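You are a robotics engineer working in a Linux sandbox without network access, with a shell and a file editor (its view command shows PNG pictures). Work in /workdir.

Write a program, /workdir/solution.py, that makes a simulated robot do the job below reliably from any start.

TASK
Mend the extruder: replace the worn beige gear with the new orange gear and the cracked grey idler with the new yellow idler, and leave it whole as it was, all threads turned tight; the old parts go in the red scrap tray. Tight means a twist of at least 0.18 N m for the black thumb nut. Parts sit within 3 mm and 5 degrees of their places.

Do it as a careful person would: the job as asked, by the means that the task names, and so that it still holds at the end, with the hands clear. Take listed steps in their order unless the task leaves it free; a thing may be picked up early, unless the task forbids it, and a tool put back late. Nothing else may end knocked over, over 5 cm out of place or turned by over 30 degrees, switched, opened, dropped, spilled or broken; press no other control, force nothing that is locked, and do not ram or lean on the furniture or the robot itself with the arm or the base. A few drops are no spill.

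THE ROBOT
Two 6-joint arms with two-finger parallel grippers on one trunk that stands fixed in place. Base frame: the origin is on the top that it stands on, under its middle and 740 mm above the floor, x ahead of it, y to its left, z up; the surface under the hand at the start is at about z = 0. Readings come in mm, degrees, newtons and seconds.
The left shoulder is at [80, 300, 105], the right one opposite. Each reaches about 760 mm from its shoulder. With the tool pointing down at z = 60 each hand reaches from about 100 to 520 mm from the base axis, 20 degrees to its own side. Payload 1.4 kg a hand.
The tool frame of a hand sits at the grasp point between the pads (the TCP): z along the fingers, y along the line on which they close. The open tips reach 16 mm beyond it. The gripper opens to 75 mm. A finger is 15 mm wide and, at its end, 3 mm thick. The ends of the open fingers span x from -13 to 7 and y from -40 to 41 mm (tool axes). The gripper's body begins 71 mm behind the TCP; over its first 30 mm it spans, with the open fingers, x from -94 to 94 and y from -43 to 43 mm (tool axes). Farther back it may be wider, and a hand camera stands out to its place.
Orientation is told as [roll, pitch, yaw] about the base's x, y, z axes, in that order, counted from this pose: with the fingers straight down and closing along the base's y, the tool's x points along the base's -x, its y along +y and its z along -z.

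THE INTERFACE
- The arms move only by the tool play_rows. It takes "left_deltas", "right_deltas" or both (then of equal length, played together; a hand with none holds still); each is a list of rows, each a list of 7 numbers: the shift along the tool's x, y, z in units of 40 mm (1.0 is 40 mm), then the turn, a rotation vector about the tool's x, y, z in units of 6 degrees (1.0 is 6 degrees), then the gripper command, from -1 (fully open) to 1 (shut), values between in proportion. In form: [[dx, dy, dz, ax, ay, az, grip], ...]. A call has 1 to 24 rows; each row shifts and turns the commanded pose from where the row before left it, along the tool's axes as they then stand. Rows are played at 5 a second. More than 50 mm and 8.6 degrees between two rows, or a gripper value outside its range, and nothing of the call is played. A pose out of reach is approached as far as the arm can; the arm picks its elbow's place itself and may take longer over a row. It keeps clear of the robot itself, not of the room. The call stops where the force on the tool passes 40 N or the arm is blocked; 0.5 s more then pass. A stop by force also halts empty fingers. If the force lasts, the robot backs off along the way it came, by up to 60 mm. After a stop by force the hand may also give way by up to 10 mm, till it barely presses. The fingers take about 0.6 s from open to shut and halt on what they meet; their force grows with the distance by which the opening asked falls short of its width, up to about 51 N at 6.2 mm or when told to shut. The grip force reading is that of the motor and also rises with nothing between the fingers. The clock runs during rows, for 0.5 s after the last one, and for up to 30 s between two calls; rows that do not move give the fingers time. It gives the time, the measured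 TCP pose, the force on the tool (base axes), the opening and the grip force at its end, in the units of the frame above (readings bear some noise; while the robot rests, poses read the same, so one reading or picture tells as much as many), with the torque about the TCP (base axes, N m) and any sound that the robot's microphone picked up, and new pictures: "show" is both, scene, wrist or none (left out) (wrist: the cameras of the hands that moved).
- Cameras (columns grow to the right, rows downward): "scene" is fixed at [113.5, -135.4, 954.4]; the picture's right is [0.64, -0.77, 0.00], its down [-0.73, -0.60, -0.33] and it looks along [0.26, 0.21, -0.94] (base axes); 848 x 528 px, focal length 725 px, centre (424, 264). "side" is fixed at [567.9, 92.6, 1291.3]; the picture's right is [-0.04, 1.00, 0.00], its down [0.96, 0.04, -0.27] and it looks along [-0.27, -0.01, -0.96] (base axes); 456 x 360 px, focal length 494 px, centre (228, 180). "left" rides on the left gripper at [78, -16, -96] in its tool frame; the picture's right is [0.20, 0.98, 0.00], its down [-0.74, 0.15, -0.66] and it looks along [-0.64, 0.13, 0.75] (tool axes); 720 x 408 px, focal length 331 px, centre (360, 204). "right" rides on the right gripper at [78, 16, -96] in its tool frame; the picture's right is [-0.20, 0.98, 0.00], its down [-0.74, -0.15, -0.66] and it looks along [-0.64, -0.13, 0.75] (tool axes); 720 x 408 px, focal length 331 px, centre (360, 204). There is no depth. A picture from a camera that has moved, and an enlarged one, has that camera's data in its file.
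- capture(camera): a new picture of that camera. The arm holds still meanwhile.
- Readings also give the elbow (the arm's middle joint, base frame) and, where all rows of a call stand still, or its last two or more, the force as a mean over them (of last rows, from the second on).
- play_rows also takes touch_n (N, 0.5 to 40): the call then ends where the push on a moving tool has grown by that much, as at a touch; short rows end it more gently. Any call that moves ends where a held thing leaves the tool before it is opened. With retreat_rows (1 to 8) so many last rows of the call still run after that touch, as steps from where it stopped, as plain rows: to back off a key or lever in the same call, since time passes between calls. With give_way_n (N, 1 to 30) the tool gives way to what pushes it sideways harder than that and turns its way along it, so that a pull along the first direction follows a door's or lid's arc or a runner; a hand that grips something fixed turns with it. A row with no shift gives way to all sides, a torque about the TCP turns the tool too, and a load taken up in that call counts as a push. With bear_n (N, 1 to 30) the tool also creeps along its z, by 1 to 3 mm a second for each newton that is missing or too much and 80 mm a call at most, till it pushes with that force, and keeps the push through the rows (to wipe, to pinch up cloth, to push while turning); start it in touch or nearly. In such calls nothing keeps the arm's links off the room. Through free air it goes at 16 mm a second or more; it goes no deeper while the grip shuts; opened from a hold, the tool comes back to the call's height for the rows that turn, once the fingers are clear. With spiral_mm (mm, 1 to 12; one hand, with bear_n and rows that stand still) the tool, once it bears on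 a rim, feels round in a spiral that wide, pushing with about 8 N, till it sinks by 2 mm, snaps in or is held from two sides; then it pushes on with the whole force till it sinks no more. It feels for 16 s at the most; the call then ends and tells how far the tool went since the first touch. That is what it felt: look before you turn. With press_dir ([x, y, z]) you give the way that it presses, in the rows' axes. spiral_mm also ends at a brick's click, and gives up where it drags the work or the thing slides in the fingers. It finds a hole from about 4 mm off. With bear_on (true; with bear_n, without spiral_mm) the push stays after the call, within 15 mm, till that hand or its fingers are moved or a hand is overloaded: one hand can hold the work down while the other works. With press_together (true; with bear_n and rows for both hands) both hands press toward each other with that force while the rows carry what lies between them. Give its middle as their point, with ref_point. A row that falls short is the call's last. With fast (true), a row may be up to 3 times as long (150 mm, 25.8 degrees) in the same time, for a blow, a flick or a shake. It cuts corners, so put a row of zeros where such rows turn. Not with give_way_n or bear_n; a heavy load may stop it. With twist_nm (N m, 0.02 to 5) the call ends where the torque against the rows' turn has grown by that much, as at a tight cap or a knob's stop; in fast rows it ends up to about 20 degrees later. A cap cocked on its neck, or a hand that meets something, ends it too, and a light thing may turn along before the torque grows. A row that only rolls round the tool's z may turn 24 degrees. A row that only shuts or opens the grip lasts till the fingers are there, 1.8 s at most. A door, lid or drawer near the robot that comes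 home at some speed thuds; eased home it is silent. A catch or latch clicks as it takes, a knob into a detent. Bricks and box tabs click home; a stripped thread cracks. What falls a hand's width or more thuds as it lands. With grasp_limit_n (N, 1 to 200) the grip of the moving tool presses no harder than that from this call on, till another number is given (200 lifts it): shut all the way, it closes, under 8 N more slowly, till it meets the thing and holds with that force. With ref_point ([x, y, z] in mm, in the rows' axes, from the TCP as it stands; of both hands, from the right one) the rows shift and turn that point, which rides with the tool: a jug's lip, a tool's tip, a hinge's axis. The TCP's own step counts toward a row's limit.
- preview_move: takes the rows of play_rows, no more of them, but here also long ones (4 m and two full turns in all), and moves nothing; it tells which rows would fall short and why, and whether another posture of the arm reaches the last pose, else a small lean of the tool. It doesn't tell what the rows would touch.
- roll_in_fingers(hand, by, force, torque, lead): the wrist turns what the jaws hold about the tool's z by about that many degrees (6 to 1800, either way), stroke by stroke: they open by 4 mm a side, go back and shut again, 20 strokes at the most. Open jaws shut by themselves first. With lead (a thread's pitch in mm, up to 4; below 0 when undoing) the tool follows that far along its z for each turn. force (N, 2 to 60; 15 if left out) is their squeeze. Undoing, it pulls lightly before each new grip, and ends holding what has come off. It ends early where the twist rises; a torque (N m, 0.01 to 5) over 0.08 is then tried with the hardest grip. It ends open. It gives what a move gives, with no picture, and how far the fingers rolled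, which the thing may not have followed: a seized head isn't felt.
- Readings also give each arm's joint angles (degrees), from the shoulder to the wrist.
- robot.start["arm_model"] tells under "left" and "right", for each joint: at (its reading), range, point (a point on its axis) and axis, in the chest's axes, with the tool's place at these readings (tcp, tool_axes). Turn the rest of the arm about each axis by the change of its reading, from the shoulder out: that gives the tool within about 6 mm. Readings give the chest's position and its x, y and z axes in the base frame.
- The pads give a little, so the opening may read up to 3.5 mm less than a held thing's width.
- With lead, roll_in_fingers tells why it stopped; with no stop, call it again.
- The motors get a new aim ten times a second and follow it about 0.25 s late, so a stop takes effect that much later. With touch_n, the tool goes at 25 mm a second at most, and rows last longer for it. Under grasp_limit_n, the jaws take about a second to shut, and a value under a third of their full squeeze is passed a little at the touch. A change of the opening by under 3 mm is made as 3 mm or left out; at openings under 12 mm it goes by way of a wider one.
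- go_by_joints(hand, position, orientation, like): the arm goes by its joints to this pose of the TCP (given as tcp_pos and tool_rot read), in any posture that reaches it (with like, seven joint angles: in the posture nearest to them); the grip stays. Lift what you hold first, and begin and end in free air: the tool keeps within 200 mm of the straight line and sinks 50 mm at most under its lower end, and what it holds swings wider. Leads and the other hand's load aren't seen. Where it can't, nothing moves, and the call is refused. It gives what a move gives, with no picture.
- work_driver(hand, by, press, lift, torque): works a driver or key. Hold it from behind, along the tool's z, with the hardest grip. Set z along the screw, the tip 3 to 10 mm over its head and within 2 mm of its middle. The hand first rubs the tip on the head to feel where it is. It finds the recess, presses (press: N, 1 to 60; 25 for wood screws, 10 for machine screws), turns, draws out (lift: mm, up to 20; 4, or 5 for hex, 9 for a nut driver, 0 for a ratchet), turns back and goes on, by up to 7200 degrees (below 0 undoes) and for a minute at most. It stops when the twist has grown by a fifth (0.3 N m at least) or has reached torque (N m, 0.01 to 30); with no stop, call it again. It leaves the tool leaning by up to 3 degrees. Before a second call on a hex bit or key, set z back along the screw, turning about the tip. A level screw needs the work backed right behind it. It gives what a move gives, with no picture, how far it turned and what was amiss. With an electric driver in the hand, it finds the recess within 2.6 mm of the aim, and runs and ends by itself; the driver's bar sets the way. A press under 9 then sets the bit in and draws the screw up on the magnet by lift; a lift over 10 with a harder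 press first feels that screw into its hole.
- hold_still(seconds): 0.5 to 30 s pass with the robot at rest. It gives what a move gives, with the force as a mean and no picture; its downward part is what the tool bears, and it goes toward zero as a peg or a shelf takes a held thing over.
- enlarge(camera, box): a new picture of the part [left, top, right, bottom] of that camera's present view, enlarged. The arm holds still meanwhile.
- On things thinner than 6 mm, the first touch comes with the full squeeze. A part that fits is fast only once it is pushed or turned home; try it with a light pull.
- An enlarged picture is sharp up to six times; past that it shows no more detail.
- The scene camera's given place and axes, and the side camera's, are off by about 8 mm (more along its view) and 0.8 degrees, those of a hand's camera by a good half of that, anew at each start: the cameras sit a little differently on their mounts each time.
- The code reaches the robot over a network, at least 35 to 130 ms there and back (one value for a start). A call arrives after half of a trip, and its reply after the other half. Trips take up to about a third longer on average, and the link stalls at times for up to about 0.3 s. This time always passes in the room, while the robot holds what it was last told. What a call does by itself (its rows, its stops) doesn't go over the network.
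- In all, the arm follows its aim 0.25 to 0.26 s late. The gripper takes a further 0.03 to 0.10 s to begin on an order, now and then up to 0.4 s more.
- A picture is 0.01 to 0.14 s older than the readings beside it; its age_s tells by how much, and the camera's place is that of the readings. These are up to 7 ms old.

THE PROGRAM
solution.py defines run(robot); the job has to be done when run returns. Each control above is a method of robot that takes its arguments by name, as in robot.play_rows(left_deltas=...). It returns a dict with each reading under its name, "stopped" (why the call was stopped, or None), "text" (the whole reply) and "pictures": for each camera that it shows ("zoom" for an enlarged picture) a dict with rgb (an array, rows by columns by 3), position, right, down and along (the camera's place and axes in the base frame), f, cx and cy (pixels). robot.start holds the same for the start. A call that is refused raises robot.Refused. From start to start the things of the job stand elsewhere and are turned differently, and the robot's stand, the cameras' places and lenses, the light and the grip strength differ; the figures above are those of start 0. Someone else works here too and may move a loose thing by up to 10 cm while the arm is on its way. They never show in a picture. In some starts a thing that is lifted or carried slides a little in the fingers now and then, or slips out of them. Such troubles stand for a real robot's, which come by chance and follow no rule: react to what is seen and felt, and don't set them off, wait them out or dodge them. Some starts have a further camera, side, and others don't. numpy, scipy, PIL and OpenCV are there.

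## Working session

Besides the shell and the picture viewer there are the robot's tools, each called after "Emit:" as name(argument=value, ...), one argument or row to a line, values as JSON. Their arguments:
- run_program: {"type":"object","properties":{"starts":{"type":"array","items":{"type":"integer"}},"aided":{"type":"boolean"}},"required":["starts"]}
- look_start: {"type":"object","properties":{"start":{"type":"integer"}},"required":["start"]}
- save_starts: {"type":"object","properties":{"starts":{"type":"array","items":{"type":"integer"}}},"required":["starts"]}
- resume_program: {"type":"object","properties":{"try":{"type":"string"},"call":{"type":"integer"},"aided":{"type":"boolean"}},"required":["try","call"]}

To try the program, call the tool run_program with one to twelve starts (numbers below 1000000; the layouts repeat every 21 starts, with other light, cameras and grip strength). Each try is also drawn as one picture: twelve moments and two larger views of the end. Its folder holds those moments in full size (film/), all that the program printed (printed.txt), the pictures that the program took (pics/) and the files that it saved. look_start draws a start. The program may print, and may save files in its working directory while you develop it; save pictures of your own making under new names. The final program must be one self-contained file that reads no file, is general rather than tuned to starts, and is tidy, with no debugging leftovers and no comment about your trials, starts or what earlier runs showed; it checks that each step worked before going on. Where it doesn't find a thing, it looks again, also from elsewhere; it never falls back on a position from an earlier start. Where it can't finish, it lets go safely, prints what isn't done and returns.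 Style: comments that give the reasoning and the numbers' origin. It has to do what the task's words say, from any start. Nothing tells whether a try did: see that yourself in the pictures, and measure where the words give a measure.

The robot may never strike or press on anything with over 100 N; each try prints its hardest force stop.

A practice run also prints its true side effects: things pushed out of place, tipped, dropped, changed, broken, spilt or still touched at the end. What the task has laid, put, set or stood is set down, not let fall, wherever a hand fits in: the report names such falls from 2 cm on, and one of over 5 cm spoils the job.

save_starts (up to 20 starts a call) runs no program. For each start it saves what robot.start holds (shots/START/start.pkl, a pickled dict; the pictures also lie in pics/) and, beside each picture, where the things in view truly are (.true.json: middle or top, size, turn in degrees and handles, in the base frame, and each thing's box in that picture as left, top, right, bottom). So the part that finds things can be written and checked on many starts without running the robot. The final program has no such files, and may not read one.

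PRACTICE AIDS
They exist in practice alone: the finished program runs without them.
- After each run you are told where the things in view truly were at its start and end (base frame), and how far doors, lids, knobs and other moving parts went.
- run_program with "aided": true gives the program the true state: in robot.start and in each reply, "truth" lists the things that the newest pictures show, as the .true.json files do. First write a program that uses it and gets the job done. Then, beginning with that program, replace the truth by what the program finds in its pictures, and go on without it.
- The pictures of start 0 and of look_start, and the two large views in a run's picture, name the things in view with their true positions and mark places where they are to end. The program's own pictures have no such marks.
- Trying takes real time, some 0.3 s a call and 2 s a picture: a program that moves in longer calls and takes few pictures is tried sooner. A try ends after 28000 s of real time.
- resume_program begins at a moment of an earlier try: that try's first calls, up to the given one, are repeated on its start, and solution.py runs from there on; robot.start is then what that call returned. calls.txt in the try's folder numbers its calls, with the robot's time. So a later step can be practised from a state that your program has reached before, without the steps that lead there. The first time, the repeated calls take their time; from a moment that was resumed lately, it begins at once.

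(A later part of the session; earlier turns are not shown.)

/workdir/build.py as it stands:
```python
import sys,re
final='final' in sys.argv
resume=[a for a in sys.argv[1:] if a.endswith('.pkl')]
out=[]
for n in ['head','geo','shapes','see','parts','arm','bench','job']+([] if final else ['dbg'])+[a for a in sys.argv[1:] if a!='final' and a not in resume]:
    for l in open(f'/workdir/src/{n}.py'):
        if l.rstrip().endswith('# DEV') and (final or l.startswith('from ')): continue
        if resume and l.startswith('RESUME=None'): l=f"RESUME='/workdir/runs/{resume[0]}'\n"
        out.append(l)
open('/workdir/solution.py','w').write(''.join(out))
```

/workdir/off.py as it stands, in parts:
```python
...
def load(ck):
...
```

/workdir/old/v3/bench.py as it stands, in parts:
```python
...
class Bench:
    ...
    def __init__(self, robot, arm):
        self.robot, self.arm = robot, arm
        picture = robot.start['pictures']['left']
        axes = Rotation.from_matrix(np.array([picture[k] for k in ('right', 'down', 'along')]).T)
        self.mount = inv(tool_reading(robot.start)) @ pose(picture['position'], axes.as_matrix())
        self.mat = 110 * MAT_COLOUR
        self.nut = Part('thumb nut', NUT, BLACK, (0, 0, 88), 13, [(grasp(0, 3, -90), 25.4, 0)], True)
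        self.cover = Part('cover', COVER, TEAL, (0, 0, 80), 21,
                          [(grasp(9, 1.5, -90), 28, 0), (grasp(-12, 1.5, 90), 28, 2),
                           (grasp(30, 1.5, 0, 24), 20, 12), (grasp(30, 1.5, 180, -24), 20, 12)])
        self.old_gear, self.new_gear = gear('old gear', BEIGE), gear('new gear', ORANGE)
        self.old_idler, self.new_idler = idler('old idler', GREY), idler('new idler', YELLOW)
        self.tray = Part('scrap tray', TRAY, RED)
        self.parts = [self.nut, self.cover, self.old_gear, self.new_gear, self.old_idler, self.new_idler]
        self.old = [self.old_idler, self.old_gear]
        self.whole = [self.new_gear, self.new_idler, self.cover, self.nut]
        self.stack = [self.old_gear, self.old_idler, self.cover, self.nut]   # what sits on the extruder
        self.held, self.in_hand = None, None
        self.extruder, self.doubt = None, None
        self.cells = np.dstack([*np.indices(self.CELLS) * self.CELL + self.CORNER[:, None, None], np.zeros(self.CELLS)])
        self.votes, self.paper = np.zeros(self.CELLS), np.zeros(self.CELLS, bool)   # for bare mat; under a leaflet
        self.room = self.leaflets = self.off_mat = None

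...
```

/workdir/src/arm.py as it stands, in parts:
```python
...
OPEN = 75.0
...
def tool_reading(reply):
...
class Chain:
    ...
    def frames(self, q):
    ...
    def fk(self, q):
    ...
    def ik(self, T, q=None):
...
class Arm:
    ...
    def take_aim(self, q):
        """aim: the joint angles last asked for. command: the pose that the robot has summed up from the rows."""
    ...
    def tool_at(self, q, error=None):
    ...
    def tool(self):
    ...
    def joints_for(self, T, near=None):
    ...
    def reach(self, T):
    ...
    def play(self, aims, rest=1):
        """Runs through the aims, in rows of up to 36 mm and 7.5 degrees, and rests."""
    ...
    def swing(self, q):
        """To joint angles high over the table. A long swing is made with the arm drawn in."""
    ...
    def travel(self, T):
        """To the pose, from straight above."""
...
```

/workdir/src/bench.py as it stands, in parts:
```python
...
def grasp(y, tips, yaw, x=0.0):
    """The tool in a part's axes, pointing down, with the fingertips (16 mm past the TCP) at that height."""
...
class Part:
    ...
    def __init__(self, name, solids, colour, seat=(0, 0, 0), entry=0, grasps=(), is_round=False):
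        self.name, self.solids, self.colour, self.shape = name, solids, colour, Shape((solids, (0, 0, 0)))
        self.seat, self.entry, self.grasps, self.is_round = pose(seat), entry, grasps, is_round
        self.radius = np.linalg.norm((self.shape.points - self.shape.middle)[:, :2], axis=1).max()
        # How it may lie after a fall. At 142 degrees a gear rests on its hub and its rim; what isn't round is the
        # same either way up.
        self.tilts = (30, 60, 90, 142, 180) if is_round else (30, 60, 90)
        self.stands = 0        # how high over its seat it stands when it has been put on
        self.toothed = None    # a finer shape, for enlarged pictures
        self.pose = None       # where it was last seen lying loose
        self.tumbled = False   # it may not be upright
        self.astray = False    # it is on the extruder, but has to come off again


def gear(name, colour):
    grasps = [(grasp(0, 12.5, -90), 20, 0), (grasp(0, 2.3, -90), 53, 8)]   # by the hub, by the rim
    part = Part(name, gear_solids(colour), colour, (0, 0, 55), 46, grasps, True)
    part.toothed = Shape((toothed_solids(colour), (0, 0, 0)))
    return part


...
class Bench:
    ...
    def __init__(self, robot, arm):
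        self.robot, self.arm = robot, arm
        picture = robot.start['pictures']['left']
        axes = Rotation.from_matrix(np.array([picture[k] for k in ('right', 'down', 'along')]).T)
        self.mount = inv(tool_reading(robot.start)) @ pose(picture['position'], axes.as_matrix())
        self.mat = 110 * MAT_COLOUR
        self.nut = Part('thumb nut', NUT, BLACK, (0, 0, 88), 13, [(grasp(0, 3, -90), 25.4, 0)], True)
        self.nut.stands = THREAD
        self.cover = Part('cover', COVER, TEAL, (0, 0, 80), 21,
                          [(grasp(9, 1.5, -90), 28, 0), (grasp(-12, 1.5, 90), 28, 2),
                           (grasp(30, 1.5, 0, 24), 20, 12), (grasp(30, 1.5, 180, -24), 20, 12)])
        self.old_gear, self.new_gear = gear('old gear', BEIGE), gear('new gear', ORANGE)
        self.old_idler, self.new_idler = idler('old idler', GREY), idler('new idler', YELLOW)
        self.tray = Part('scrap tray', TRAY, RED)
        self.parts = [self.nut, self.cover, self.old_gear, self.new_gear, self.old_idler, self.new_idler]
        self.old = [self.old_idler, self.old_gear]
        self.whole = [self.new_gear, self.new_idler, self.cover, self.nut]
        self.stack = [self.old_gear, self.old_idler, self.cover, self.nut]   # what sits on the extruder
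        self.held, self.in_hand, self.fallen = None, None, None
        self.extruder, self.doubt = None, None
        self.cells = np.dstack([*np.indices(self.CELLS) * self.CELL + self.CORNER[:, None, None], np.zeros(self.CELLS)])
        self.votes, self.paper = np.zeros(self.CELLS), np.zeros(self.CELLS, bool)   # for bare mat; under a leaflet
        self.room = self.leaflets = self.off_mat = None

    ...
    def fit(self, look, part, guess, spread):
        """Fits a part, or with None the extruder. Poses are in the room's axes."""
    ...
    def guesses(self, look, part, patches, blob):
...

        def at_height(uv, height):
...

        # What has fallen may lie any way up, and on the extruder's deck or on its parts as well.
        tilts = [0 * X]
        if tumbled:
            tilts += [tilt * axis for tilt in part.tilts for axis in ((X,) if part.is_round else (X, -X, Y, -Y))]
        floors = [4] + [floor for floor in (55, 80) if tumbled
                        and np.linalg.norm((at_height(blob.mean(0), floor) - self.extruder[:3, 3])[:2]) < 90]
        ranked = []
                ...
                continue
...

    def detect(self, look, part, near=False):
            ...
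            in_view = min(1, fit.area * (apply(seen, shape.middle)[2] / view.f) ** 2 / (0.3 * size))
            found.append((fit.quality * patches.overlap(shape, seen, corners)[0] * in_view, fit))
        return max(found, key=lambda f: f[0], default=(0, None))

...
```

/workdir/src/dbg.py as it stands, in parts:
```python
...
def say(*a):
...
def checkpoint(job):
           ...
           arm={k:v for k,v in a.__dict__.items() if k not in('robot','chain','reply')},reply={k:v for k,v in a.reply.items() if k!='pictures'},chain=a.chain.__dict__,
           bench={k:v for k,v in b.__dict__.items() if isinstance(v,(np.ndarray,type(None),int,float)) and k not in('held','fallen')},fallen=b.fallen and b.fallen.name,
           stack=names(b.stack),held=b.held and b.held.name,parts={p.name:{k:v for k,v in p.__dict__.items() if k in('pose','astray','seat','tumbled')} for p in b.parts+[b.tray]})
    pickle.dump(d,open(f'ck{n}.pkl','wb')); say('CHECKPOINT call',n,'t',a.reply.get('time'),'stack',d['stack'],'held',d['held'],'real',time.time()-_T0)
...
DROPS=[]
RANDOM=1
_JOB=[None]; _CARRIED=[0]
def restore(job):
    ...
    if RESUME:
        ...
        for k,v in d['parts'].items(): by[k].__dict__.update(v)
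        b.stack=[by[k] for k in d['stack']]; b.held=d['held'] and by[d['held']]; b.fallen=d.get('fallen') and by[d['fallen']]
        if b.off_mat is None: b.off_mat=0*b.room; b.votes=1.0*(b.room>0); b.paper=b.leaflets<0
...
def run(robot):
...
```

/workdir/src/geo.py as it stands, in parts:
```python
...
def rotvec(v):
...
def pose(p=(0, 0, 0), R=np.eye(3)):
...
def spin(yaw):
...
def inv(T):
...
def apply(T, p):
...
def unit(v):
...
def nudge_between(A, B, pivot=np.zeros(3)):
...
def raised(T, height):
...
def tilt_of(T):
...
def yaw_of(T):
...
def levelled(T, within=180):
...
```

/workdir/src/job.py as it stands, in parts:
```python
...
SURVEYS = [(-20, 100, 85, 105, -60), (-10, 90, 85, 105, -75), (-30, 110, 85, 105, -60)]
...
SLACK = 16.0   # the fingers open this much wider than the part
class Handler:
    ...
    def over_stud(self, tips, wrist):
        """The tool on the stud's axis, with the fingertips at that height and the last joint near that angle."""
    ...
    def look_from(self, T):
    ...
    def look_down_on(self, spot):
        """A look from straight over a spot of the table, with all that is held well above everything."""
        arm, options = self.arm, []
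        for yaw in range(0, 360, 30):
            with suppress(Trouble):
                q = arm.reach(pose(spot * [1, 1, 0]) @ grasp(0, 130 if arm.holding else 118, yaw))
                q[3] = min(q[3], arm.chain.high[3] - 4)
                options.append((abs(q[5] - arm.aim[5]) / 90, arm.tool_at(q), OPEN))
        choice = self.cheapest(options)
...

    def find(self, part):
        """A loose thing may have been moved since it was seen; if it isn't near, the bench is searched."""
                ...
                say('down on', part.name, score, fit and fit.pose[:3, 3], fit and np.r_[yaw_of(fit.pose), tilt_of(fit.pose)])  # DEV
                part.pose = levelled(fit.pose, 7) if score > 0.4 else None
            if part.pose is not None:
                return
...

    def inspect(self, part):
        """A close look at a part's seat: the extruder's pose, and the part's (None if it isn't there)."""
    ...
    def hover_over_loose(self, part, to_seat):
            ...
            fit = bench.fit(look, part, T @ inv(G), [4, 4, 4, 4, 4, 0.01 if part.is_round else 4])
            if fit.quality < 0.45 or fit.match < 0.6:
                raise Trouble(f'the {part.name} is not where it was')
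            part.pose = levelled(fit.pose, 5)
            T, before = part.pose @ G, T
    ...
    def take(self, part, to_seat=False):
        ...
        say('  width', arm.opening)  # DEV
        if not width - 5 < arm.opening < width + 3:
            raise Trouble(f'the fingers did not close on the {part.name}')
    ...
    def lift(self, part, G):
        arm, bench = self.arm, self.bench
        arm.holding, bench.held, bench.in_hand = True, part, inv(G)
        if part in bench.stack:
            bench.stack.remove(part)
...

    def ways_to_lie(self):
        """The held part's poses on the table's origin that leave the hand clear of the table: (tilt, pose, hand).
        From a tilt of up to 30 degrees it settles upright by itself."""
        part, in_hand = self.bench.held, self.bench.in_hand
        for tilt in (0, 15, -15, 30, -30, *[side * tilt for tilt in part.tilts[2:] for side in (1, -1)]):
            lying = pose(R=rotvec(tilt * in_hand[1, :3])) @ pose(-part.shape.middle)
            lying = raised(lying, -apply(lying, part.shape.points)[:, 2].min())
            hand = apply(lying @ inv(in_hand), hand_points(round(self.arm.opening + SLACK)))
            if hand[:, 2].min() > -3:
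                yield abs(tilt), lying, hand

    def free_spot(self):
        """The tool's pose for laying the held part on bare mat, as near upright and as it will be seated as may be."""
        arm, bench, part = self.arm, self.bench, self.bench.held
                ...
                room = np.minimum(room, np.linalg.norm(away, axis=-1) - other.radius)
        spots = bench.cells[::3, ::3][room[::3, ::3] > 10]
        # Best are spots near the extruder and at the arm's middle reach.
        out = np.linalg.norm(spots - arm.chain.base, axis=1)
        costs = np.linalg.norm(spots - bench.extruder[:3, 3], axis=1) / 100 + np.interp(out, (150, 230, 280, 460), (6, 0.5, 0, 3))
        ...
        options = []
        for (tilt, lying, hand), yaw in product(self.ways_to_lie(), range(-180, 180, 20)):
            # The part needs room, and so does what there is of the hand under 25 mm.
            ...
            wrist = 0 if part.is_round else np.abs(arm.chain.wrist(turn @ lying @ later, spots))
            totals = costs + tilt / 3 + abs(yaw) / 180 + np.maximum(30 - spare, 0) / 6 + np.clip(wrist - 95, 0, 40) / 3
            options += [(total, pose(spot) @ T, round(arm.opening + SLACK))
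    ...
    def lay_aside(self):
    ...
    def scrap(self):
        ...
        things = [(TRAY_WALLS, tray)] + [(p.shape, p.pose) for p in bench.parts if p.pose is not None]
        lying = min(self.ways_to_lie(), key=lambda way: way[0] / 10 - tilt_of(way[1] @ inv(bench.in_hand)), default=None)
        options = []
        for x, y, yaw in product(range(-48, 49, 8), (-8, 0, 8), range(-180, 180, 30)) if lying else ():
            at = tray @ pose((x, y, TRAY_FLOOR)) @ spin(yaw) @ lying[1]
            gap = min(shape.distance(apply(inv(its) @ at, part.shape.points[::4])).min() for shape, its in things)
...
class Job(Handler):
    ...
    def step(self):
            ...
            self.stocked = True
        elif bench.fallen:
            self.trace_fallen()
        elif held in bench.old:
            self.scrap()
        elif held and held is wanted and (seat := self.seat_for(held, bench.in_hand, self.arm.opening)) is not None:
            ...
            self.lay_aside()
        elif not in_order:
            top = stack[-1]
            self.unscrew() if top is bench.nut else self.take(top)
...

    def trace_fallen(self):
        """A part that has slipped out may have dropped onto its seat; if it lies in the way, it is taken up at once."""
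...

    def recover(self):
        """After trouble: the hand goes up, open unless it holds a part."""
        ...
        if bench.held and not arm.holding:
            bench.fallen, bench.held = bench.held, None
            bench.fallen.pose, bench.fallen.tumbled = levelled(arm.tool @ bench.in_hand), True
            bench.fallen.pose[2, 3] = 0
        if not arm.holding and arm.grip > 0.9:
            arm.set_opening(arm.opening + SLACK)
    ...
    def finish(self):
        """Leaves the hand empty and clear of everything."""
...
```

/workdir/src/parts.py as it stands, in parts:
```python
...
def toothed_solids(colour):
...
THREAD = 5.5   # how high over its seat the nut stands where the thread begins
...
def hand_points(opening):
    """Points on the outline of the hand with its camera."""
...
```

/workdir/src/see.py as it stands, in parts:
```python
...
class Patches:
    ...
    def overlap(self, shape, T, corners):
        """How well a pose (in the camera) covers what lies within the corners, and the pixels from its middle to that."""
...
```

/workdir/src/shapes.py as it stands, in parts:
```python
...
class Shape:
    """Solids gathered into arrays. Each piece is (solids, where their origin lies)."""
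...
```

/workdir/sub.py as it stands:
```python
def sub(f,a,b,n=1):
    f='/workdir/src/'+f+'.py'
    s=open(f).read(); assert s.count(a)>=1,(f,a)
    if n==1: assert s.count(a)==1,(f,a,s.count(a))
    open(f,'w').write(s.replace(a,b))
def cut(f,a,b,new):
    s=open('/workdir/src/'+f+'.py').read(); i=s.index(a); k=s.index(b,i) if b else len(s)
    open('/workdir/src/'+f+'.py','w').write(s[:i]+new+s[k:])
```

View /workdir/v/m1.png

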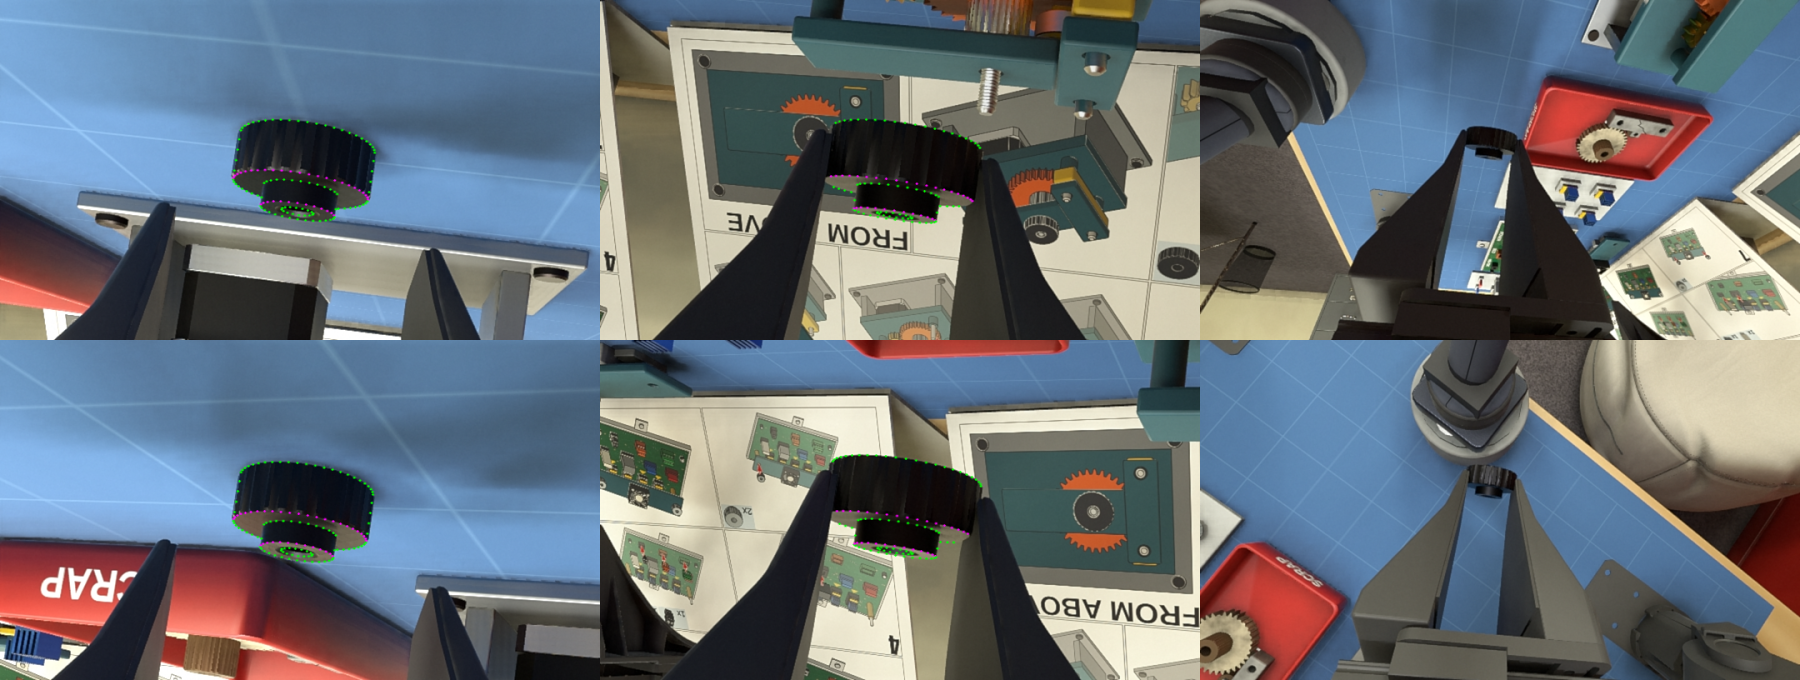

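```bash
cd /workdir && python3 - <<'EOF'
from sub import sub, cut
# --- how parts come to rest
cut('bench',"        # How it may lie after a fall.","        self.stands = 0","""        # The tilts at which it can lie, each with the range from which it topples there. What isn't round is
        # the same either way up.
        self.rests = {0: (0, 30), 90: (75, 105)}
""")
sub('bench',"""        self.tumbled = False   # it may not be upright
""","""        self.tumbled = False   # it may not be upright
        self.not_at = []       # where it was looked for in vain
""")
sub('bench',"""    part.toothed = Shape((toothed_solids(colour), (0, 0, 0)))
""","""    part.toothed = Shape((toothed_solids(colour), (0, 0, 0)))
    part.rests = {0: (0, 68), 142: (110, 150), 180: (170, 180)}   # at 142 it lies on its hub and its rim
""")
sub('bench',"""        self.nut.stands = THREAD
""","""        self.nut.stands, self.nut.rests = THREAD, {0: (0, 60), 90: (80, 105), 180: (150, 180)}
""")
sub('bench',"""        tilts = [0 * X]
        if tumbled:
            tilts += [tilt * axis for tilt in part.tilts for axis in ((X,) if part.is_round else (X, -X, Y, -Y))]
""","""        tilts = [0 * X]
        if tumbled:
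            axes = (X,) if part.is_round else (X, -X, Y, -Y)
            tilts += [tilt * axis for tilt in sorted({30, 60, 90, *part.rests} - {0}) for axis in axes]
""")
sub('bench',"self.held, self.in_hand, self.fallen = None, None, None","""self.held, self.in_hand = None, None
        self.fallen = []   # a part that has slipped out of the fingers, once for each try at it that is left""")
sub('bench',"""            found.append((fit.quality * patches.overlap(shape, seen, corners)[0] * in_view, fit))
""","""            in_vain = sum(np.linalg.norm((fit.pose[:3, 3] - spot)[:2]) < 25 for spot in part.not_at) if part and not near else 0
            found.append((fit.quality * patches.overlap(shape, seen, corners)[0] * in_view * 0.8 ** in_vain, fit))
""")
cut('job',"    def ways_to_lie(self):","    def free_spot(self):",'''    def ways_to_lie(self):
        """Poses on the table's origin in which the held part can be let go with the hand clear of the table:
        (the tilt at which it comes to rest, the cost of its toppling and the tool's leaning, pose, hand)."""
        part, in_hand = self.bench.held, self.bench.in_hand
        for tilt, (rest, (least, most)) in product(np.arange(-175, 181, 5), part.rests.items()):
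            lying = pose(R=rotvec(tilt * in_hand[1, :3])) @ pose(-part.shape.middle)
            lying = raised(lying, -apply(lying, part.shape.points)[:, 2].min())
            T = lying @ inv(in_hand)
            hand = apply(T, hand_points(round(self.arm.opening + SLACK)))
            if least <= abs(tilt) <= most and hand[:, 2].min() > -3:
                yield rest, abs(abs(tilt) - rest) / 4 + (180 - tilt_of(T)) / 8, lying, hand

''')
sub('job',"""        spots = bench.cells[::3, ::3][room[::3, ::3] > 10]
""","""        spots = bench.cells[::3, ::3][room[::3, ::3] > 10]
        spots = spots[np.linalg.norm(spots, axis=1) > 135]   # nearer the mast the hand can't come from all sides
""")
sub('job',"""        for (tilt, lying, hand), yaw in product(self.ways_to_lie(), range(-180, 180, 20)):""",
"""        ways = sorted(((rest / 2 + cost, *way) for rest, cost, *way in self.ways_to_lie()), key=lambda way: way[0])
        for (cost, lying, hand), yaw in product(ways[:5], range(-180, 180, 20)):""")
sub('job',"totals = costs + tilt / 3 +","totals = costs + cost +")
sub('job',"""        lying = min(self.ways_to_lie(), key=lambda way: way[0] / 10 - tilt_of(way[1] @ inv(bench.in_hand)), default=None)""",
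"""        way = min(self.ways_to_lie(), key=lambda way: way[1], default=None)""")
sub('job',"range(-180, 180, 30)) if lying else ():","range(-180, 180, 30)) if way else ():")
sub('job',"@ spin(yaw) @ lying[1]","@ spin(yaw) @ way[2]")
# --- fallen parts
cut('job',"        elif bench.fallen:\n","        elif held in bench.old:","")
sub('job',"""        elif not in_order:
            top""","""        elif bench.fallen:
            self.trace_fallen(bench.fallen.pop())
        elif not in_order:
            top""")
cut('job',"    def trace_fallen(self):","    def recover(self):",'''    def trace_fallen(self, part):
        """A part that has slipped out may have dropped onto its seat. If it lies on the extruder it is in the way,
        and an old one isn't left as it fell, even in the tray; these are taken up at once."""
        bench = self.bench
        if part.pose is not None and np.linalg.norm((part.pose - bench.extruder @ part.seat)[:2, 3]) < 15:
            self.look_from(self.over_stud(115, -60))
            extruder, found = self.inspect(part)
            if found is not None:
                bench.stack.append(part)
                part.pose, part.astray = None, (found - extruder @ part.seat)[2, 3] > part.stands + 2
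        if part not in bench.stack:
            self.find(part)
            if part in bench.old or apply(part.pose, part.shape.middle)[2] > 40:
                self.take(part, part not in bench.old)
        bench.fallen.clear()

''')
sub('job',"""            bench.fallen, bench.held = bench.held, None
            bench.fallen.pose, bench.fallen.tumbled = levelled(arm.tool @ bench.in_hand), True
            bench.fallen.pose[2, 3] = 0
""","""            part, bench.held = bench.held, None
            part.pose, part.tumbled = levelled(arm.tool @ bench.in_hand), True
            part.pose[2, 3] = 0
            bench.fallen = [part] * 3
""")
sub('job',"""        arm.holding, bench.held, bench.in_hand = True, part, inv(G)
""","""        arm.holding, bench.held, bench.in_hand, bench.fallen = True, part, inv(G), []
""")
sub('job',"if not width - 5 < arm.opening < width + 3:","if not width - 5 < arm.opening < width + (7 if part.tumbled else 3):")
# --- sightings that were not borne out
sub('job',"""                part.pose = levelled(fit.pose, 7) if score > 0.4 else None
""","""                part.not_at += [part.pose[:3, 3]] * (score <= 0.4)
                part.pose = levelled(fit.pose, 7) if score > 0.4 else None
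""")
sub('job',"""            if fit.quality < 0.45 or fit.match < 0.6:
""","""            if fit.quality < 0.45 or fit.match < 0.6:
                part.not_at.append(part.pose[:3, 3])
""")
sub('job',"""        for yaw in range(0, 360, 30):
            with suppress(Trouble):
                q = arm.reach(pose(spot * [1, 1, 0]) @ grasp(0, 130 if arm.holding else 118, yaw))
                q[3] = min(q[3], arm.chain.high[3] - 4)
                options.append((abs(q[5] - arm.aim[5]) / 90, arm.tool_at(q), OPEN))""","""        inward = unit(self.bench.extruder[:3, 3] - spot)
        for yaw, aside in product(range(0, 360, 30), (0, 50)):
            with suppress(Trouble):
                q = arm.reach(pose((spot + aside * inward) * [1, 1, 0]) @ grasp(0, 130 if arm.holding else 118, yaw))
                q[3] = min(q[3], arm.chain.high[3] - 4)
                options.append((abs(q[5] - arm.aim[5]) / 90 + aside / 6, arm.tool_at(q), OPEN))""")
sub('job','"""A look from straight over a spot of the table, with','"""A look from over a spot of the table, or from beside it, with')
sub('dbg',"fallen=b.fallen and b.fallen.name","fallen=names(b.fallen)")
sub('dbg',"b.fallen=d.get('fallen') and by[d['fallen']]","f=d.get('fallen') or []; b.fallen=[by[k] for k in ([f] if isinstance(f,str) else f)]")
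sub('dbg',"'seat','tumbled')","'seat','tumbled','not_at')")
sub('dbg',"RANDOM=1","RANDOM=0")
EOF
grep -n "tilts" src/*.py; python3 build.py; cat > t6.py <<'EOF'
from off import *
import time
for ck in ('029_start5/ck372.pkl','029_start5/ck450.pkl','028_start16/ck320.pkl','028_start16/ck152.pkl'):
    j=load(ck); b=j.bench
    j.arm.opening=j.arm.reply['left_gripper_width']
    print([(r,round(c,1),round(tilt_of(l)),round(180-tilt_of(l@inv(b.in_hand)))) for r,c,l,h in j.ways_to_lie()][:24])
    t=time.time(); T=j.free_spot(); at=T@b.in_hand; print(at[:3,3],yaw_of(at),tilt_of(at),j.arm.joints_for(T),time.time()-t)
EOF
python3 t6.py
```

```text
src/bench.py:21:        # The tilts at which it can lie, each with the range from which it topples there. What isn't round is
src/bench.py:204:        tilts = [0 * X]
src/bench.py:207:            tilts += [tilt * axis for tilt in sorted({30, 60, 90, *part.rests} - {0}) for axis in axes]
src/bench.py:211:        for floor, tilt, yaw in product(floors, tilts, range(0, 360, 15)):
[(180, np.float64(6.3), 175, 41), (180, np.float64(6.9), 170, 36), (180, np.float64(7.6), 165, 31), (180, np.float64(8.2), 160, 26), (180, np.float64(8.8), 155, 21), (180, np.float64(9.4), 150, 16), (90, np.float64(7.4), 105, 29), (90, np.float64(6.8), 100, 34), (90, np.float64(6.2), 95, 39), (180, np.float64(5.7), 180, 46)]
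[115.45  81.88  15.63] 60.14104034928499 104.99999663533295 [ 60.04  25.84 108.18  74.23  75.48  26.42] 6.589427947998047
[(180, np.float64(6.3), 175, 41), (180, np.float64(7.0), 170, 36), (180, np.float64(7.6), 165, 31), (180, np.float64(8.2), 160, 26), (180, np.float64(8.8), 155, 21), (180, np.float64(9.5), 150, 16), (90, np.float64(7.4), 105, 29), (90, np.float64(6.8), 100, 34), (90, np.float64(6.2), 95, 39), (90, np.float64(5.5), 90, 44), (180, np.float64(5.7), 179, 46)]
[409.96 213.72  15.63] -0.8422248671842446 104.99655078565863 [ 30.76  39.73  84.05  74.07 114.75 -55.94] 6.6887946128845215
[(0, np.float64(11.1), 30, 29), (0, np.float64(9.2), 25, 24), (0, np.float64(7.4), 20, 19), (0, np.float64(5.5), 15, 14), (0, np.float64(3.6), 10, 9), (0, np.float64(1.8), 5, 4), (0, np.float64(0.2), 0, 2), (0, np.float64(2.0), 5, 6), (0, np.float64(3.9), 10, 11), (0, np.float64(5.8), 15, 16), (0, np.float64(7.6), 20, 21), (0, np.float64(9.5), 25, 26), (0, np.float64(11.4), 30, 31)]
[333.31 320.32   0.  ] 160.15426312864247 6.445849674396954e-06 [   5.18    1.18  128.89   49.02   89.85 -107.74] 3.551328420639038
[(0, np.float64(11.3), 30, 30), (0, np.float64(9.4), 25, 25), (0, np.float64(7.5), 20, 20), (0, np.float64(5.7), 15, 15), (0, np.float64(3.8), 10, 10), (0, np.float64(1.9), 5, 5), (0, np.float64(0.1), 0, 0), (0, np.float64(1.9), 5, 5), (0, np.float64(3.7), 10, 10), (0, np.float64(5.6), 15, 15), (0, np.float64(7.5), 20, 20), (0, np.float64(9.3), 25, 25), (0, np.float64(11.2), 30, 30)]
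[334.95  65.     0.  ] 0.29234812651978415 3.1945284701301985e-06 [ 44.56  27.95  94.28  57.73  89.31 -47.97] 0.5811467170715332
```

```bash
cd /workdir && python3 build.py 029_start5/ck344.pkl
```

```text
(no output)
```

Emit:
resume_program(
  try="029_start5",
  call=344,
)

```text
start 5: the program crashed; ended at 554 s after 7 calls; force stops 0; side effects: ext gear old was dropped, not set down; picture: runs/030_start5/film.png
truly, at the start (base frame, mm): orange gear middle [237.0, 359.0, 21.0], turned 38.0 degrees; yellow idler middle [199.0, 130.0, 6.0], turned 175.0 degrees; extruder cover middle [280.0, 120.0, 84.0], turned -90.0 degrees; black thumb nut middle [280.0, 130.0, 94.0], turned -90.0 degrees; worn beige gear middle [280.0, 130.0, 67.0], turned -90.0 degrees; cracked grey idler middle [280.0, 155.0, 73.0], turned -90.0 degrees; red scrap tray top [295.0, -28.0, 4.0], turned -90.0 degrees; fan bridge middle [425.0, -330.0, 23.0], turned -90.0 degrees; bridge rest middle [425.0, -330.0, 6.0], turned -90.0 degrees; spares board middle [304.0, 317.0, 11.0], turned -102.0 degrees; stepper driver middle [340.0, -178.0, 18.0], turned -90.0 degrees; controller leaflet middle [579.0, -330.0, 133.0], turned -90.0 degrees; stepper driver middle [290.0, -178.0, 18.0], turned -90.0 degrees; stepper driver middle [340.0, -126.0, 18.0], turned -90.0 degrees; driver holder middle [290.0, -152.0, 6.0], turned -90.0 degrees; stepper driver middle [290.0, -126.0, 18.0], turned -90.0 degrees
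truly, at the end (base frame, mm): 
truly, parts that move: motor pinion turns from 0 (shut) to 360 (open) degrees: 0 at the start, 0 to 0 on the way, 0 at the end
Traceback (most recent call last):
  File "solution.py", line 1783, in run
    _run(r)
    ~~~~^^^
  File "solution.py", line 1700, in run
    job.mend()
    ~~~~~~~~^^
  File "solution.py", line 1678, in mend
    self.step()
    ~~~~~~~~~^^
  File "solution.py", line 1637, in step
    self.take(wanted, to_seat=True)
    ~~~~~~~~~^^^^^^^^^^^^^^^^^^^^^^
  File "solution.py", line 1291, in take
    T, G, width = self.hover_over_seated(part) if seated else self.hover_over_loose(part, to_seat)
                                                              ~~~~~~~~~~~~~~~~~~~~~^^^^^^^^^^^^^^^
  File "solution.py", line 1265, in hover_over_loose
    self.find(part)
    ~~~~~~~~~^^^^^^
  File "solution.py", line 1199, in find
    part.not_at += [part.pose[:3, 3]] * (score <= 0.4)
                   ~~~~~~~~~~~~~~~~~~~^~~~~~~~~~~~~~~~
TypeError: can't multiply sequence by non-int of type 'numpy.bool'
```

```bash
cd /workdir && python3 - <<'EOF'
from sub import sub, cut
sub('job',"""                part.not_at += [part.pose[:3, 3]] * (score <= 0.4)
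                part.pose = levelled(fit.pose, 7) if score > 0.4 else None
            if part.pose is not None:
                return
""","""                if score > 0.4:
                    part.pose = levelled(fit.pose, 7)
                    return
                part.not_at.append(part.pose[:3, 3])
                part.pose = None
""")
EOF
python3 build.py 029_start5/ck344.pkl
```

```text
(no output)
```

Emit:
resume_program(
  try="029_start5",
  call=344,
)

```text
start 5: the program ran to its end; ended at 630 s after 101 calls; force stops 0; side effects: ext nut is still touched; ext gear old was dropped, not set down; picture: runs/031_start5/film.png
truly, at the start (base frame, mm): orange gear middle [237.0, 359.0, 21.0], turned 38.0 degrees; yellow idler middle [199.0, 130.0, 6.0], turned 175.0 degrees; extruder cover middle [280.0, 120.0, 84.0], turned -90.0 degrees; black thumb nut middle [280.0, 130.0, 94.0], turned -90.0 degrees; worn beige gear middle [280.0, 130.0, 67.0], turned -90.0 degrees; cracked grey idler middle [280.0, 155.0, 73.0], turned -90.0 degrees; red scrap tray top [295.0, -28.0, 4.0], turned -90.0 degrees; fan bridge middle [425.0, -330.0, 23.0], turned -90.0 degrees; bridge rest middle [425.0, -330.0, 6.0], turned -90.0 degrees; spares board middle [304.0, 317.0, 11.0], turned -102.0 degrees; stepper driver middle [340.0, -178.0, 18.0], turned -90.0 degrees; controller leaflet middle [579.0, -330.0, 133.0], turned -90.0 degrees; stepper driver middle [290.0, -178.0, 18.0], turned -90.0 degrees; stepper driver middle [340.0, -126.0, 18.0], turned -90.0 degrees; driver holder middle [290.0, -152.0, 6.0], turned -90.0 degrees; stepper driver middle [290.0, -126.0, 18.0], turned -90.0 degrees
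truly, at the end (base frame, mm): orange gear middle [280.0, 130.0, 67.0], turned -38.0 degrees; yellow idler middle [280.0, 155.0, 73.0], turned -90.0 degrees; extruder cover middle [280.0, 120.0, 84.0], turned -90.0 degrees; black thumb nut middle [167.0, 127.0, 142.0], turned -155.0 degrees; worn beige gear middle [296.0, -45.0, 16.0], turned -97.0 degrees; cracked grey idler middle [322.0, -16.0, 10.0], turned -90.0 degrees; red scrap tray top [295.0, -31.0, 4.0], turned -90.0 degrees; fan bridge middle [425.0, -330.0, 23.0], turned -90.0 degrees; bridge rest middle [425.0, -330.0, 6.0], turned -90.0 degrees; motor pinion middle [280.0, 95.0, 60.0], turned to 0.0 degrees (shut 0.0, open 360.0); stepper driver middle [340.0, -178.0, 18.0], turned -90.0 degrees; controller leaflet middle [579.0, -330.0, 133.0], turned -90.0 degrees; stepper driver middle [290.0, -178.0, 18.0], turned -90.0 degrees; stepper driver middle [340.0, -126.0, 18.0], turned -90.0 degrees; driver holder middle [290.0, -152.0, 6.0], turned -90.0 degrees; stepper driver middle [290.0, -126.0, 18.0], turned -90.0 degrees
truly, parts that move: motor pinion turns from 0 (shut) to 360 (open) degrees: 0 at the start, 0 to 0 on the way, 0 at the end
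Trouble: a move was refused (row 2 steps farther than a row can; nothing moved)
Trouble: a move was refused (row 2 steps farther than a row can; nothing moved)
Trouble: a move was refused (row 2 steps farther than a row can; nothing moved)
Trouble: a move was refused (row 2 steps farther than a row can; nothing moved)
Trouble: a move was refused (row 2 steps farther than a row can; nothing moved)
Trouble: a move was refused (row 2 steps farther than a row can; nothing moved)
Trouble: a move was refused (row 2 steps farther than a row can; nothing moved)
Trouble: a move was refused (row 2 steps farther than a row can; nothing moved)
Trouble: a move was refused (row 2 steps farther than a row can; nothing moved)
Not done: the thumb nut is not fitted; the thumb nut is not tight
```

```bash
cd /workdir && grep -vE "  fit|learn" runs/031_start5/log.txt | awk '/in hand/{c=1} c' | cut -c1-220 | head -16; ls runs/031_start5/ck*
```

```text
  in hand thumb nut 0.83 [-4.65  0.19 12.52] [  -0.18 -134.43   -0.44]
CHECKPOINT call 373 t 584.40 stack ['new gear', 'new idler', 'cover'] held thumb nut real 24.26
  preview [132.76  89.22  28.83] [ 106.25  -24.13  151.89   47.54  118.39 -106.  ] left hand would fall short: row 9, 10, 11, 12, 13, 14, 15, 16, 17, 18, 19 (row 9: the arm would meet the robot's body; short by 12.0 mm a
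  preview [117.76  89.22  28.83] [ 111.52  -21.7   150.46   49.42  118.92 -100.  ] left hand would fall short: row 7, 8, 9, 10, 11, 12, 13, 14, 15, 16, 17, 18, 19 (row 7: the arm would meet the robot's body; short by 8.0
aside thumb nut 55.77 [410.07 213.72  15.63] 1.14 tilt 105.00 tool 29.43 5964
  resync [ 0.01 -0.01  0.03  0.03  0.02 -0.03] None 
TROUBLE a move was refused (row 2 steps farther than a row can; nothing moved)
CHECKPOINT call 380 t 589.50 stack ['new gear', 'new idler', 'cover'] held thumb nut real 31.49
  preview [132.76  89.22  28.83] [ 106.25  -24.13  151.89   47.54  118.39 -106.  ] left hand would fall short: row 9, 10, 11, 12, 13, 14, 15, 16, 17, 18, 19 (row 9: the arm would meet the robot's body; short by 12.0 mm a
  preview [117.76  89.22  28.83] [ 111.52  -21.7   150.46   49.42  118.92 -100.  ] left hand would fall short: row 7, 8, 9, 10, 11, 12, 13, 14, 15, 16, 17, 18, 19 (row 7: the arm would meet the robot's body; short by 8.0
aside thumb nut 55.77 [410.07 213.72  15.63] 1.14 tilt 105.00 tool 29.43 5964
  resync [0. 0. 0. 0. 0. 0.] None 
TROUBLE a move was refused (row 2 steps farther than a row can; nothing moved)
CHECKPOINT call 387 t 594.30 stack ['new gear', 'new idler', 'cover'] held thumb nut real 38.99
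  preview [132.76  89.22  28.83] [ 106.25  -24.13  151.89   47.54  118.39 -106.  ] left hand would fall short: row 9, 10, 11, 12, 13, 14, 15, 16, 17, 18, 19 (row 9: the arm would meet the robot's body; short by 12.0 mm a
  preview [117.76  89.22  28.83] [ 111.52  -21.7   150.46   49.42  118.92 -100.  ] left hand would fall short: row 7, 8, 9, 10, 11, 12, 13, 14, 15, 16, 17, 18, 19 (row 7: the arm would meet the robot's body; short by 8.0
runs/031_start5/ck373.pkl
runs/031_start5/ck380.pkl
runs/031_start5/ck387.pkl
runs/031_start5/ck394.pkl
runs/031_start5/ck401.pkl
runs/031_start5/ck408.pkl
runs/031_start5/ck415.pkl
runs/031_start5/ck422.pkl
```

```bash
cd /workdir && cat > t6.py <<'EOF'
from off import *
j=load('031_start5/ck373.pkl'); b=j.bench; a=j.arm
print(a.aim,a.q,a.tool[:3,3],tilt_of(a.tool)); print(a.chain.low,a.chain.high)
T=pose((410.07,213.72,15.63))
opts=[]
j.cheapest0=j.cheapest
T=j.free_spot(); print(T[:3,3])
a.send=lambda rows,**k: print(len(rows),np.round(np.array(rows)[:4],2))
a.renew_aim=lambda:None
R=raised(T,a.TRAVEL_HEIGHT-T[2,3]); print(a.reach(R), a.joints_for(T))
a.travel(R)
EOF
python3 t6.py; tail -5 runs/031_start5/calls.txt | cut -c1-300
```

```text
[ 81.23 -32.45 125.44  67.47 130.05  58.44] [ 81.37 -32.74 126.62  66.84 130.57  58.33] [167.01 128.97 157.41] 134.65459808565566
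[-148.  -88.    2.  -88.    2. -118.] [173. 118. 175.  88. 178. 118.]
[409.97 211.62  28.83]
[ 31.84  26.89  74.33  86.78 117.78 -54.07] [ 30.72  40.49  83.25  74.81 114.55 -56.05]
19 [[ 0.    0.    0.    0.    0.    0.    1.  ]
 [-0.18  0.16  0.03 -0.27  0.66  1.28  1.  ]
 [-0.19  0.19  0.03 -0.12  0.69  1.24  1.  ]
 [-0.19  0.21  0.04  0.03  0.69  1.2   1.  ]]
1 [[0. 0. 0. 0. 0. 0. 1.]]
432 626.2 s preview_move
433 626.3 s preview_move
434 626.7 s preview_move
435 626.9 s preview_move
436 630.3 s go_by_joints
```

```bash
cd /workdir && python3 - <<'EOF'
from sub import sub, cut
cut('arm',"            whole, turns = nudge_between(","            for q in np.linspace(self.aim, aim, int(count)","""            path = [self.chain.fk(q) for q in np.linspace(self.aim, aim, 7)]
            sixths = np.array([nudge_between(A, B) for A, B in zip(path, path[1:])]).reshape(6, 2, 3)
            count = max(6 * (np.linalg.norm(sixths, axis=2) / [38, 7.7]).max(), np.abs(aim - self.aim)[:5].max() / 5)
""")
sub('arm',"in rows of up to 36 mm and 7.5 degrees, and rests","in rows of up to 38 mm and 7.7 degrees (5 of any but the last joint), and rests")
cut('job',"    def finish(self):","def run(robot):",'''    def finish(self):
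        """Leaves the hand empty and clear of everything."""
        for _ in range(3):
            try:
                self.recover()
                if self.bench.held:
                    self.lay_aside()
                return self.arm.swing(np.array([self.arm.aim[0], *SURVEYS[0]]))
            except Trouble as trouble:
                print('Trouble:', trouble)


''')
EOF
python3 build.py 029_start5/ck344.pkl; python3 t6.py
```

```text
[ 81.23 -32.45 125.44  67.47 130.05  58.44] [ 81.37 -32.74 126.62  66.84 130.57  58.33] [167.01 128.97 157.41] 134.65459808565566
[-148.  -88.    2.  -88.    2. -118.] [173. 118. 175.  88. 178. 118.]
[409.97 211.62  28.83]
[ 31.84  26.89  74.33  86.78 117.78 -54.07] [ 30.72  40.49  83.25  74.81 114.55 -56.05]
21 [[ 0.    0.    0.    0.    0.    0.    1.  ]
 [-0.15  0.14  0.03 -0.24  0.55  1.09  1.  ]
 [-0.16  0.15  0.03 -0.13  0.58  1.06  1.  ]
 [-0.16  0.17  0.03 -0.02  0.59  1.03  1.  ]]
1 [[0. 0. 0. 0. 0. 0. 1.]]
```

Emit:
resume_program(
  try="029_start5",
  call=344,
)

```text
start 5: the program ran to its end; ended at 917 s after 211 calls; force stops 0; side effects: ext gear old was dropped, not set down; picture: runs/032_start5/film.png
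truly, at the start (base frame, mm): orange gear middle [237.0, 359.0, 21.0], turned 38.0 degrees; yellow idler middle [199.0, 130.0, 6.0], turned 175.0 degrees; extruder cover middle [280.0, 120.0, 84.0], turned -90.0 degrees; black thumb nut middle [280.0, 130.0, 94.0], turned -90.0 degrees; worn beige gear middle [280.0, 130.0, 67.0], turned -90.0 degrees; cracked grey idler middle [280.0, 155.0, 73.0], turned -90.0 degrees; red scrap tray top [295.0, -28.0, 4.0], turned -90.0 degrees; fan bridge middle [425.0, -330.0, 23.0], turned -90.0 degrees; bridge rest middle [425.0, -330.0, 6.0], turned -90.0 degrees; spares board middle [304.0, 317.0, 11.0], turned -102.0 degrees; stepper driver middle [340.0, -178.0, 18.0], turned -90.0 degrees; controller leaflet middle [579.0, -330.0, 133.0], turned -90.0 degrees; stepper driver middle [290.0, -178.0, 18.0], turned -90.0 degrees; stepper driver middle [340.0, -126.0, 18.0], turned -90.0 degrees; driver holder middle [290.0, -152.0, 6.0], turned -90.0 degrees; stepper driver middle [290.0, -126.0, 18.0], turned -90.0 degrees
truly, at the end (base frame, mm): orange gear middle [280.0, 130.0, 67.0], turned -38.0 degrees; yellow idler middle [280.0, 155.0, 73.0], turned -90.0 degrees; extruder cover middle [280.0, 120.0, 84.0], turned -89.0 degrees; black thumb nut middle [280.0, 130.0, 94.0], turned 91.0 degrees; worn beige gear middle [296.0, -45.0, 16.0], turned -97.0 degrees; cracked grey idler middle [322.0, -16.0, 10.0], turned -90.0 degrees; red scrap tray top [295.0, -31.0, 4.0], turned -90.0 degrees; fan bridge middle [425.0, -330.0, 23.0], turned -90.0 degrees; bridge rest middle [425.0, -330.0, 6.0], turned -90.0 degrees; stepper driver middle [340.0, -178.0, 18.0], turned -90.0 degrees; controller leaflet middle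 [579.0, -330.0, 133.0], turned -90.0 degrees; stepper driver middle [290.0, -178.0, 18.0], turned -90.0 degrees; stepper driver middle [340.0, -126.0, 18.0], turned -90.0 degrees; motor pinion middle [280.0, 95.0, 60.0], turned to 0.0 degrees (shut 0.0, open 360.0); driver holder middle [290.0, -152.0, 6.0], turned -90.0 degrees; stepper driver middle [290.0, -126.0, 18.0], turned -90.0 degrees
truly, parts that move: motor pinion turns from 0 (shut) to 360 (open) degrees: 0 at the start, 0 to 0 on the way, 0 at the end
Done.
```

```bash
cd /workdir; grep -E "down on|aside|in hand|seated|TROUBLE" runs/032_start5/log.txt | cut -c1-140
python3 - <<'EOF'
from sub import sub, cut
cut('dbg',"                    rows=[list(r) for r in rows[:max(","                    say('DROPPED'","""                    rows=[list(r) for r in rows[:max(len(rows)-(_CARRIED[0]-DROPS[0][1])+2,1)]]
                    g_=1-2*min(j.arm.opening+10,75)/75
                    if len(DROPS[0])>2:
                        f(left_deltas=rows); s.n+=1; q=j.arm.aim.copy(); q[1:]=(-15,110,80,90,0); a=copy.copy(j.arm); a.robot=s.r; a.take_aim(j.arm.chain.ik(tool_reading(s.r.hold_still(seconds=.5)),j.arm.q)); s.n+=1
                        pitch=DROPS[0][2]; q[0]=DROPS[0][3]; a.play([q]); s.n+=1
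                        q[1:]=(-5,110,80-pitch,90,DROPS[0][4]); a.play([q]); s.n+=1; rows=[[0]*6+[g_]]
                    for r in rows[-3:]: r[6]=g_
                    f(left_deltas=rows+[[0]*6+[g_]]*2*(len(rows)<22)); r=f(left_deltas=[[0]*6+[1]]*3); s.n+=2
""")
EOF
python3 - <<'EOF'
import sys; sys.path.insert(0,'/workdir')
from off import *
j=load('028_start10/ck246.pkl'); c=j.arm.chain
for q in [(0,-15,110,80,90,0),(0,-5,110,0,90,0),(0,-5,140,-50,90,0),(0,0,150,-65,90,0),(0,10,150,-75,90,0)]:
    T=c.fk(np.array(q,float)); print(q,T[:3,3],180-tilt_of(T))
EOF
```

```text
down on thumb nut 0.90 [175.01 123.03  14.22] [-89.47 178.24]
  in hand thumb nut 0.84 [ 8.1   0.25 14.51] [ -0.12 144.1    0.37]
aside thumb nut 53.91 [170.02  46.48  13.78] -0.46 tilt 95.00 tool 49.10 10931
down on thumb nut 0.87 [171.97  42.85  12.2 ] [ 1.64 89.58]
  in hand thumb nut 0.87 [ 7.33  0.15 14.26] [-0.2  75.26  0.15]
aside thumb nut 14.80 [154.99  43.25   3.48] 0.05 tilt 30.00 tool 45.26 20393
down on thumb nut 0.90 [157.65  40.4    0.68] [-1.92  2.34]
  in hand thumb nut 0.92 [ 0.48 -0.02 19.27] [0.35 0.93 0.  ]
  in hand thumb nut 0.91 [ 0.25  0.03 19.55] [ 0.51  0.64 -0.  ]
  in hand thumb nut 0.88 [ 0.41 -0.02 19.38] [ 0.47  0.9  -0.  ]
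  seated thumb nut [-0.18 -0.2   5.72  0.62  0.09 -0.  ]
  seated thumb nut [ 0.01  0.41  4.85 -0.49 -0.46  0.  ]
  seated thumb nut [-0.03 -0.02 -0.18  0.59 -0.41 -0.  ]
(0, -15, 110, 80, 90, 0) [238.22 299.59 155.21] 5.0042664162035635
(0, -5, 110, 0, 90, 0) [530.04 299.61 257.88] 75.00426624387062
(0, -5, 140, -50, 90, 0) [516.02 299.61 214.29] 95.00426623837824
(0, 0, 150, -65, 90, 0) [497.82 299.6  163.92] 95.00426623837824
(0, 10, 150, -75, 90, 0) [509.37 299.61 132.37] 95.00426623837825
```

```bash
cd /workdir && python3 - <<'EOF'
import sys; sys.path.insert(0,'/workdir')
from off import *
j=load('028_start10/ck246.pkl'); c=j.arm.chain
for q in [(0,-15,110,80,175,0),(0,10,130,40,175,0),(0,20,140,20,175,0),(0,30,140,10,175,0),(-20,30,140,10,5,0),(-20,30,140,10,175,0),(-40,30,140,10,175,0),(-40,25,140,15,175,0)]:
    T,P,_=c.frames(np.array(q,float)); print(q,T[:3,3],180-tilt_of(T),P[3],P[4], apply(T,hand_points(50))[:,2].min())
EOF
```

```text
(0, -15, 110, 80, 175, 0) [224.96 465.29 306.44] 85.0175682224841 [261.09 299.58 398.44] [306.89 299.61 328.19] 249.4789629688182
(0, 10, 130, 40, 175, 0) [285.41 465.3  127.35] 84.99866902973737 [329.42 299.58 215.86] [368.92 299.62 141.88] 70.29785035723907
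(0, 20, 140, 20, 175, 0) [266.58 465.3   54.84] 84.99866902973737 [310.59 299.58 143.34] [350.1  299.61  69.36] -2.21946125288531
(0, 30, 140, 10, 175, 0) [269.74 465.3   14.23] 84.99866902973737 [313.75 299.58 102.73] [353.25 299.62  28.76] -42.825961291459706
(-20, 30, 140, 10, 5, 0) [313.78 215.62  14.27] 85.00133040605644 [298.46 386.34 102.73] [335.57 399.88  28.76] -42.78766482019602
(-20, 30, 140, 10, 175, 0) [200.42 527.    14.23] 84.99866902973737 [298.46 386.34 102.73] [335.57 399.88  28.76] -42.825961291459706
(-40, 30, 140, 10, 175, 0) [114.18 561.28  14.23] 84.99866902973737 [254.42 462.63 102.73] [284.66 488.05  28.76] -42.825961291459706
(-40, 25, 140, 15, 175, 0) [113.65 560.84  34.6 ] 84.99866902973737 [253.89 462.18 123.11] [284.13 487.6   49.13] -22.453812167945223
```

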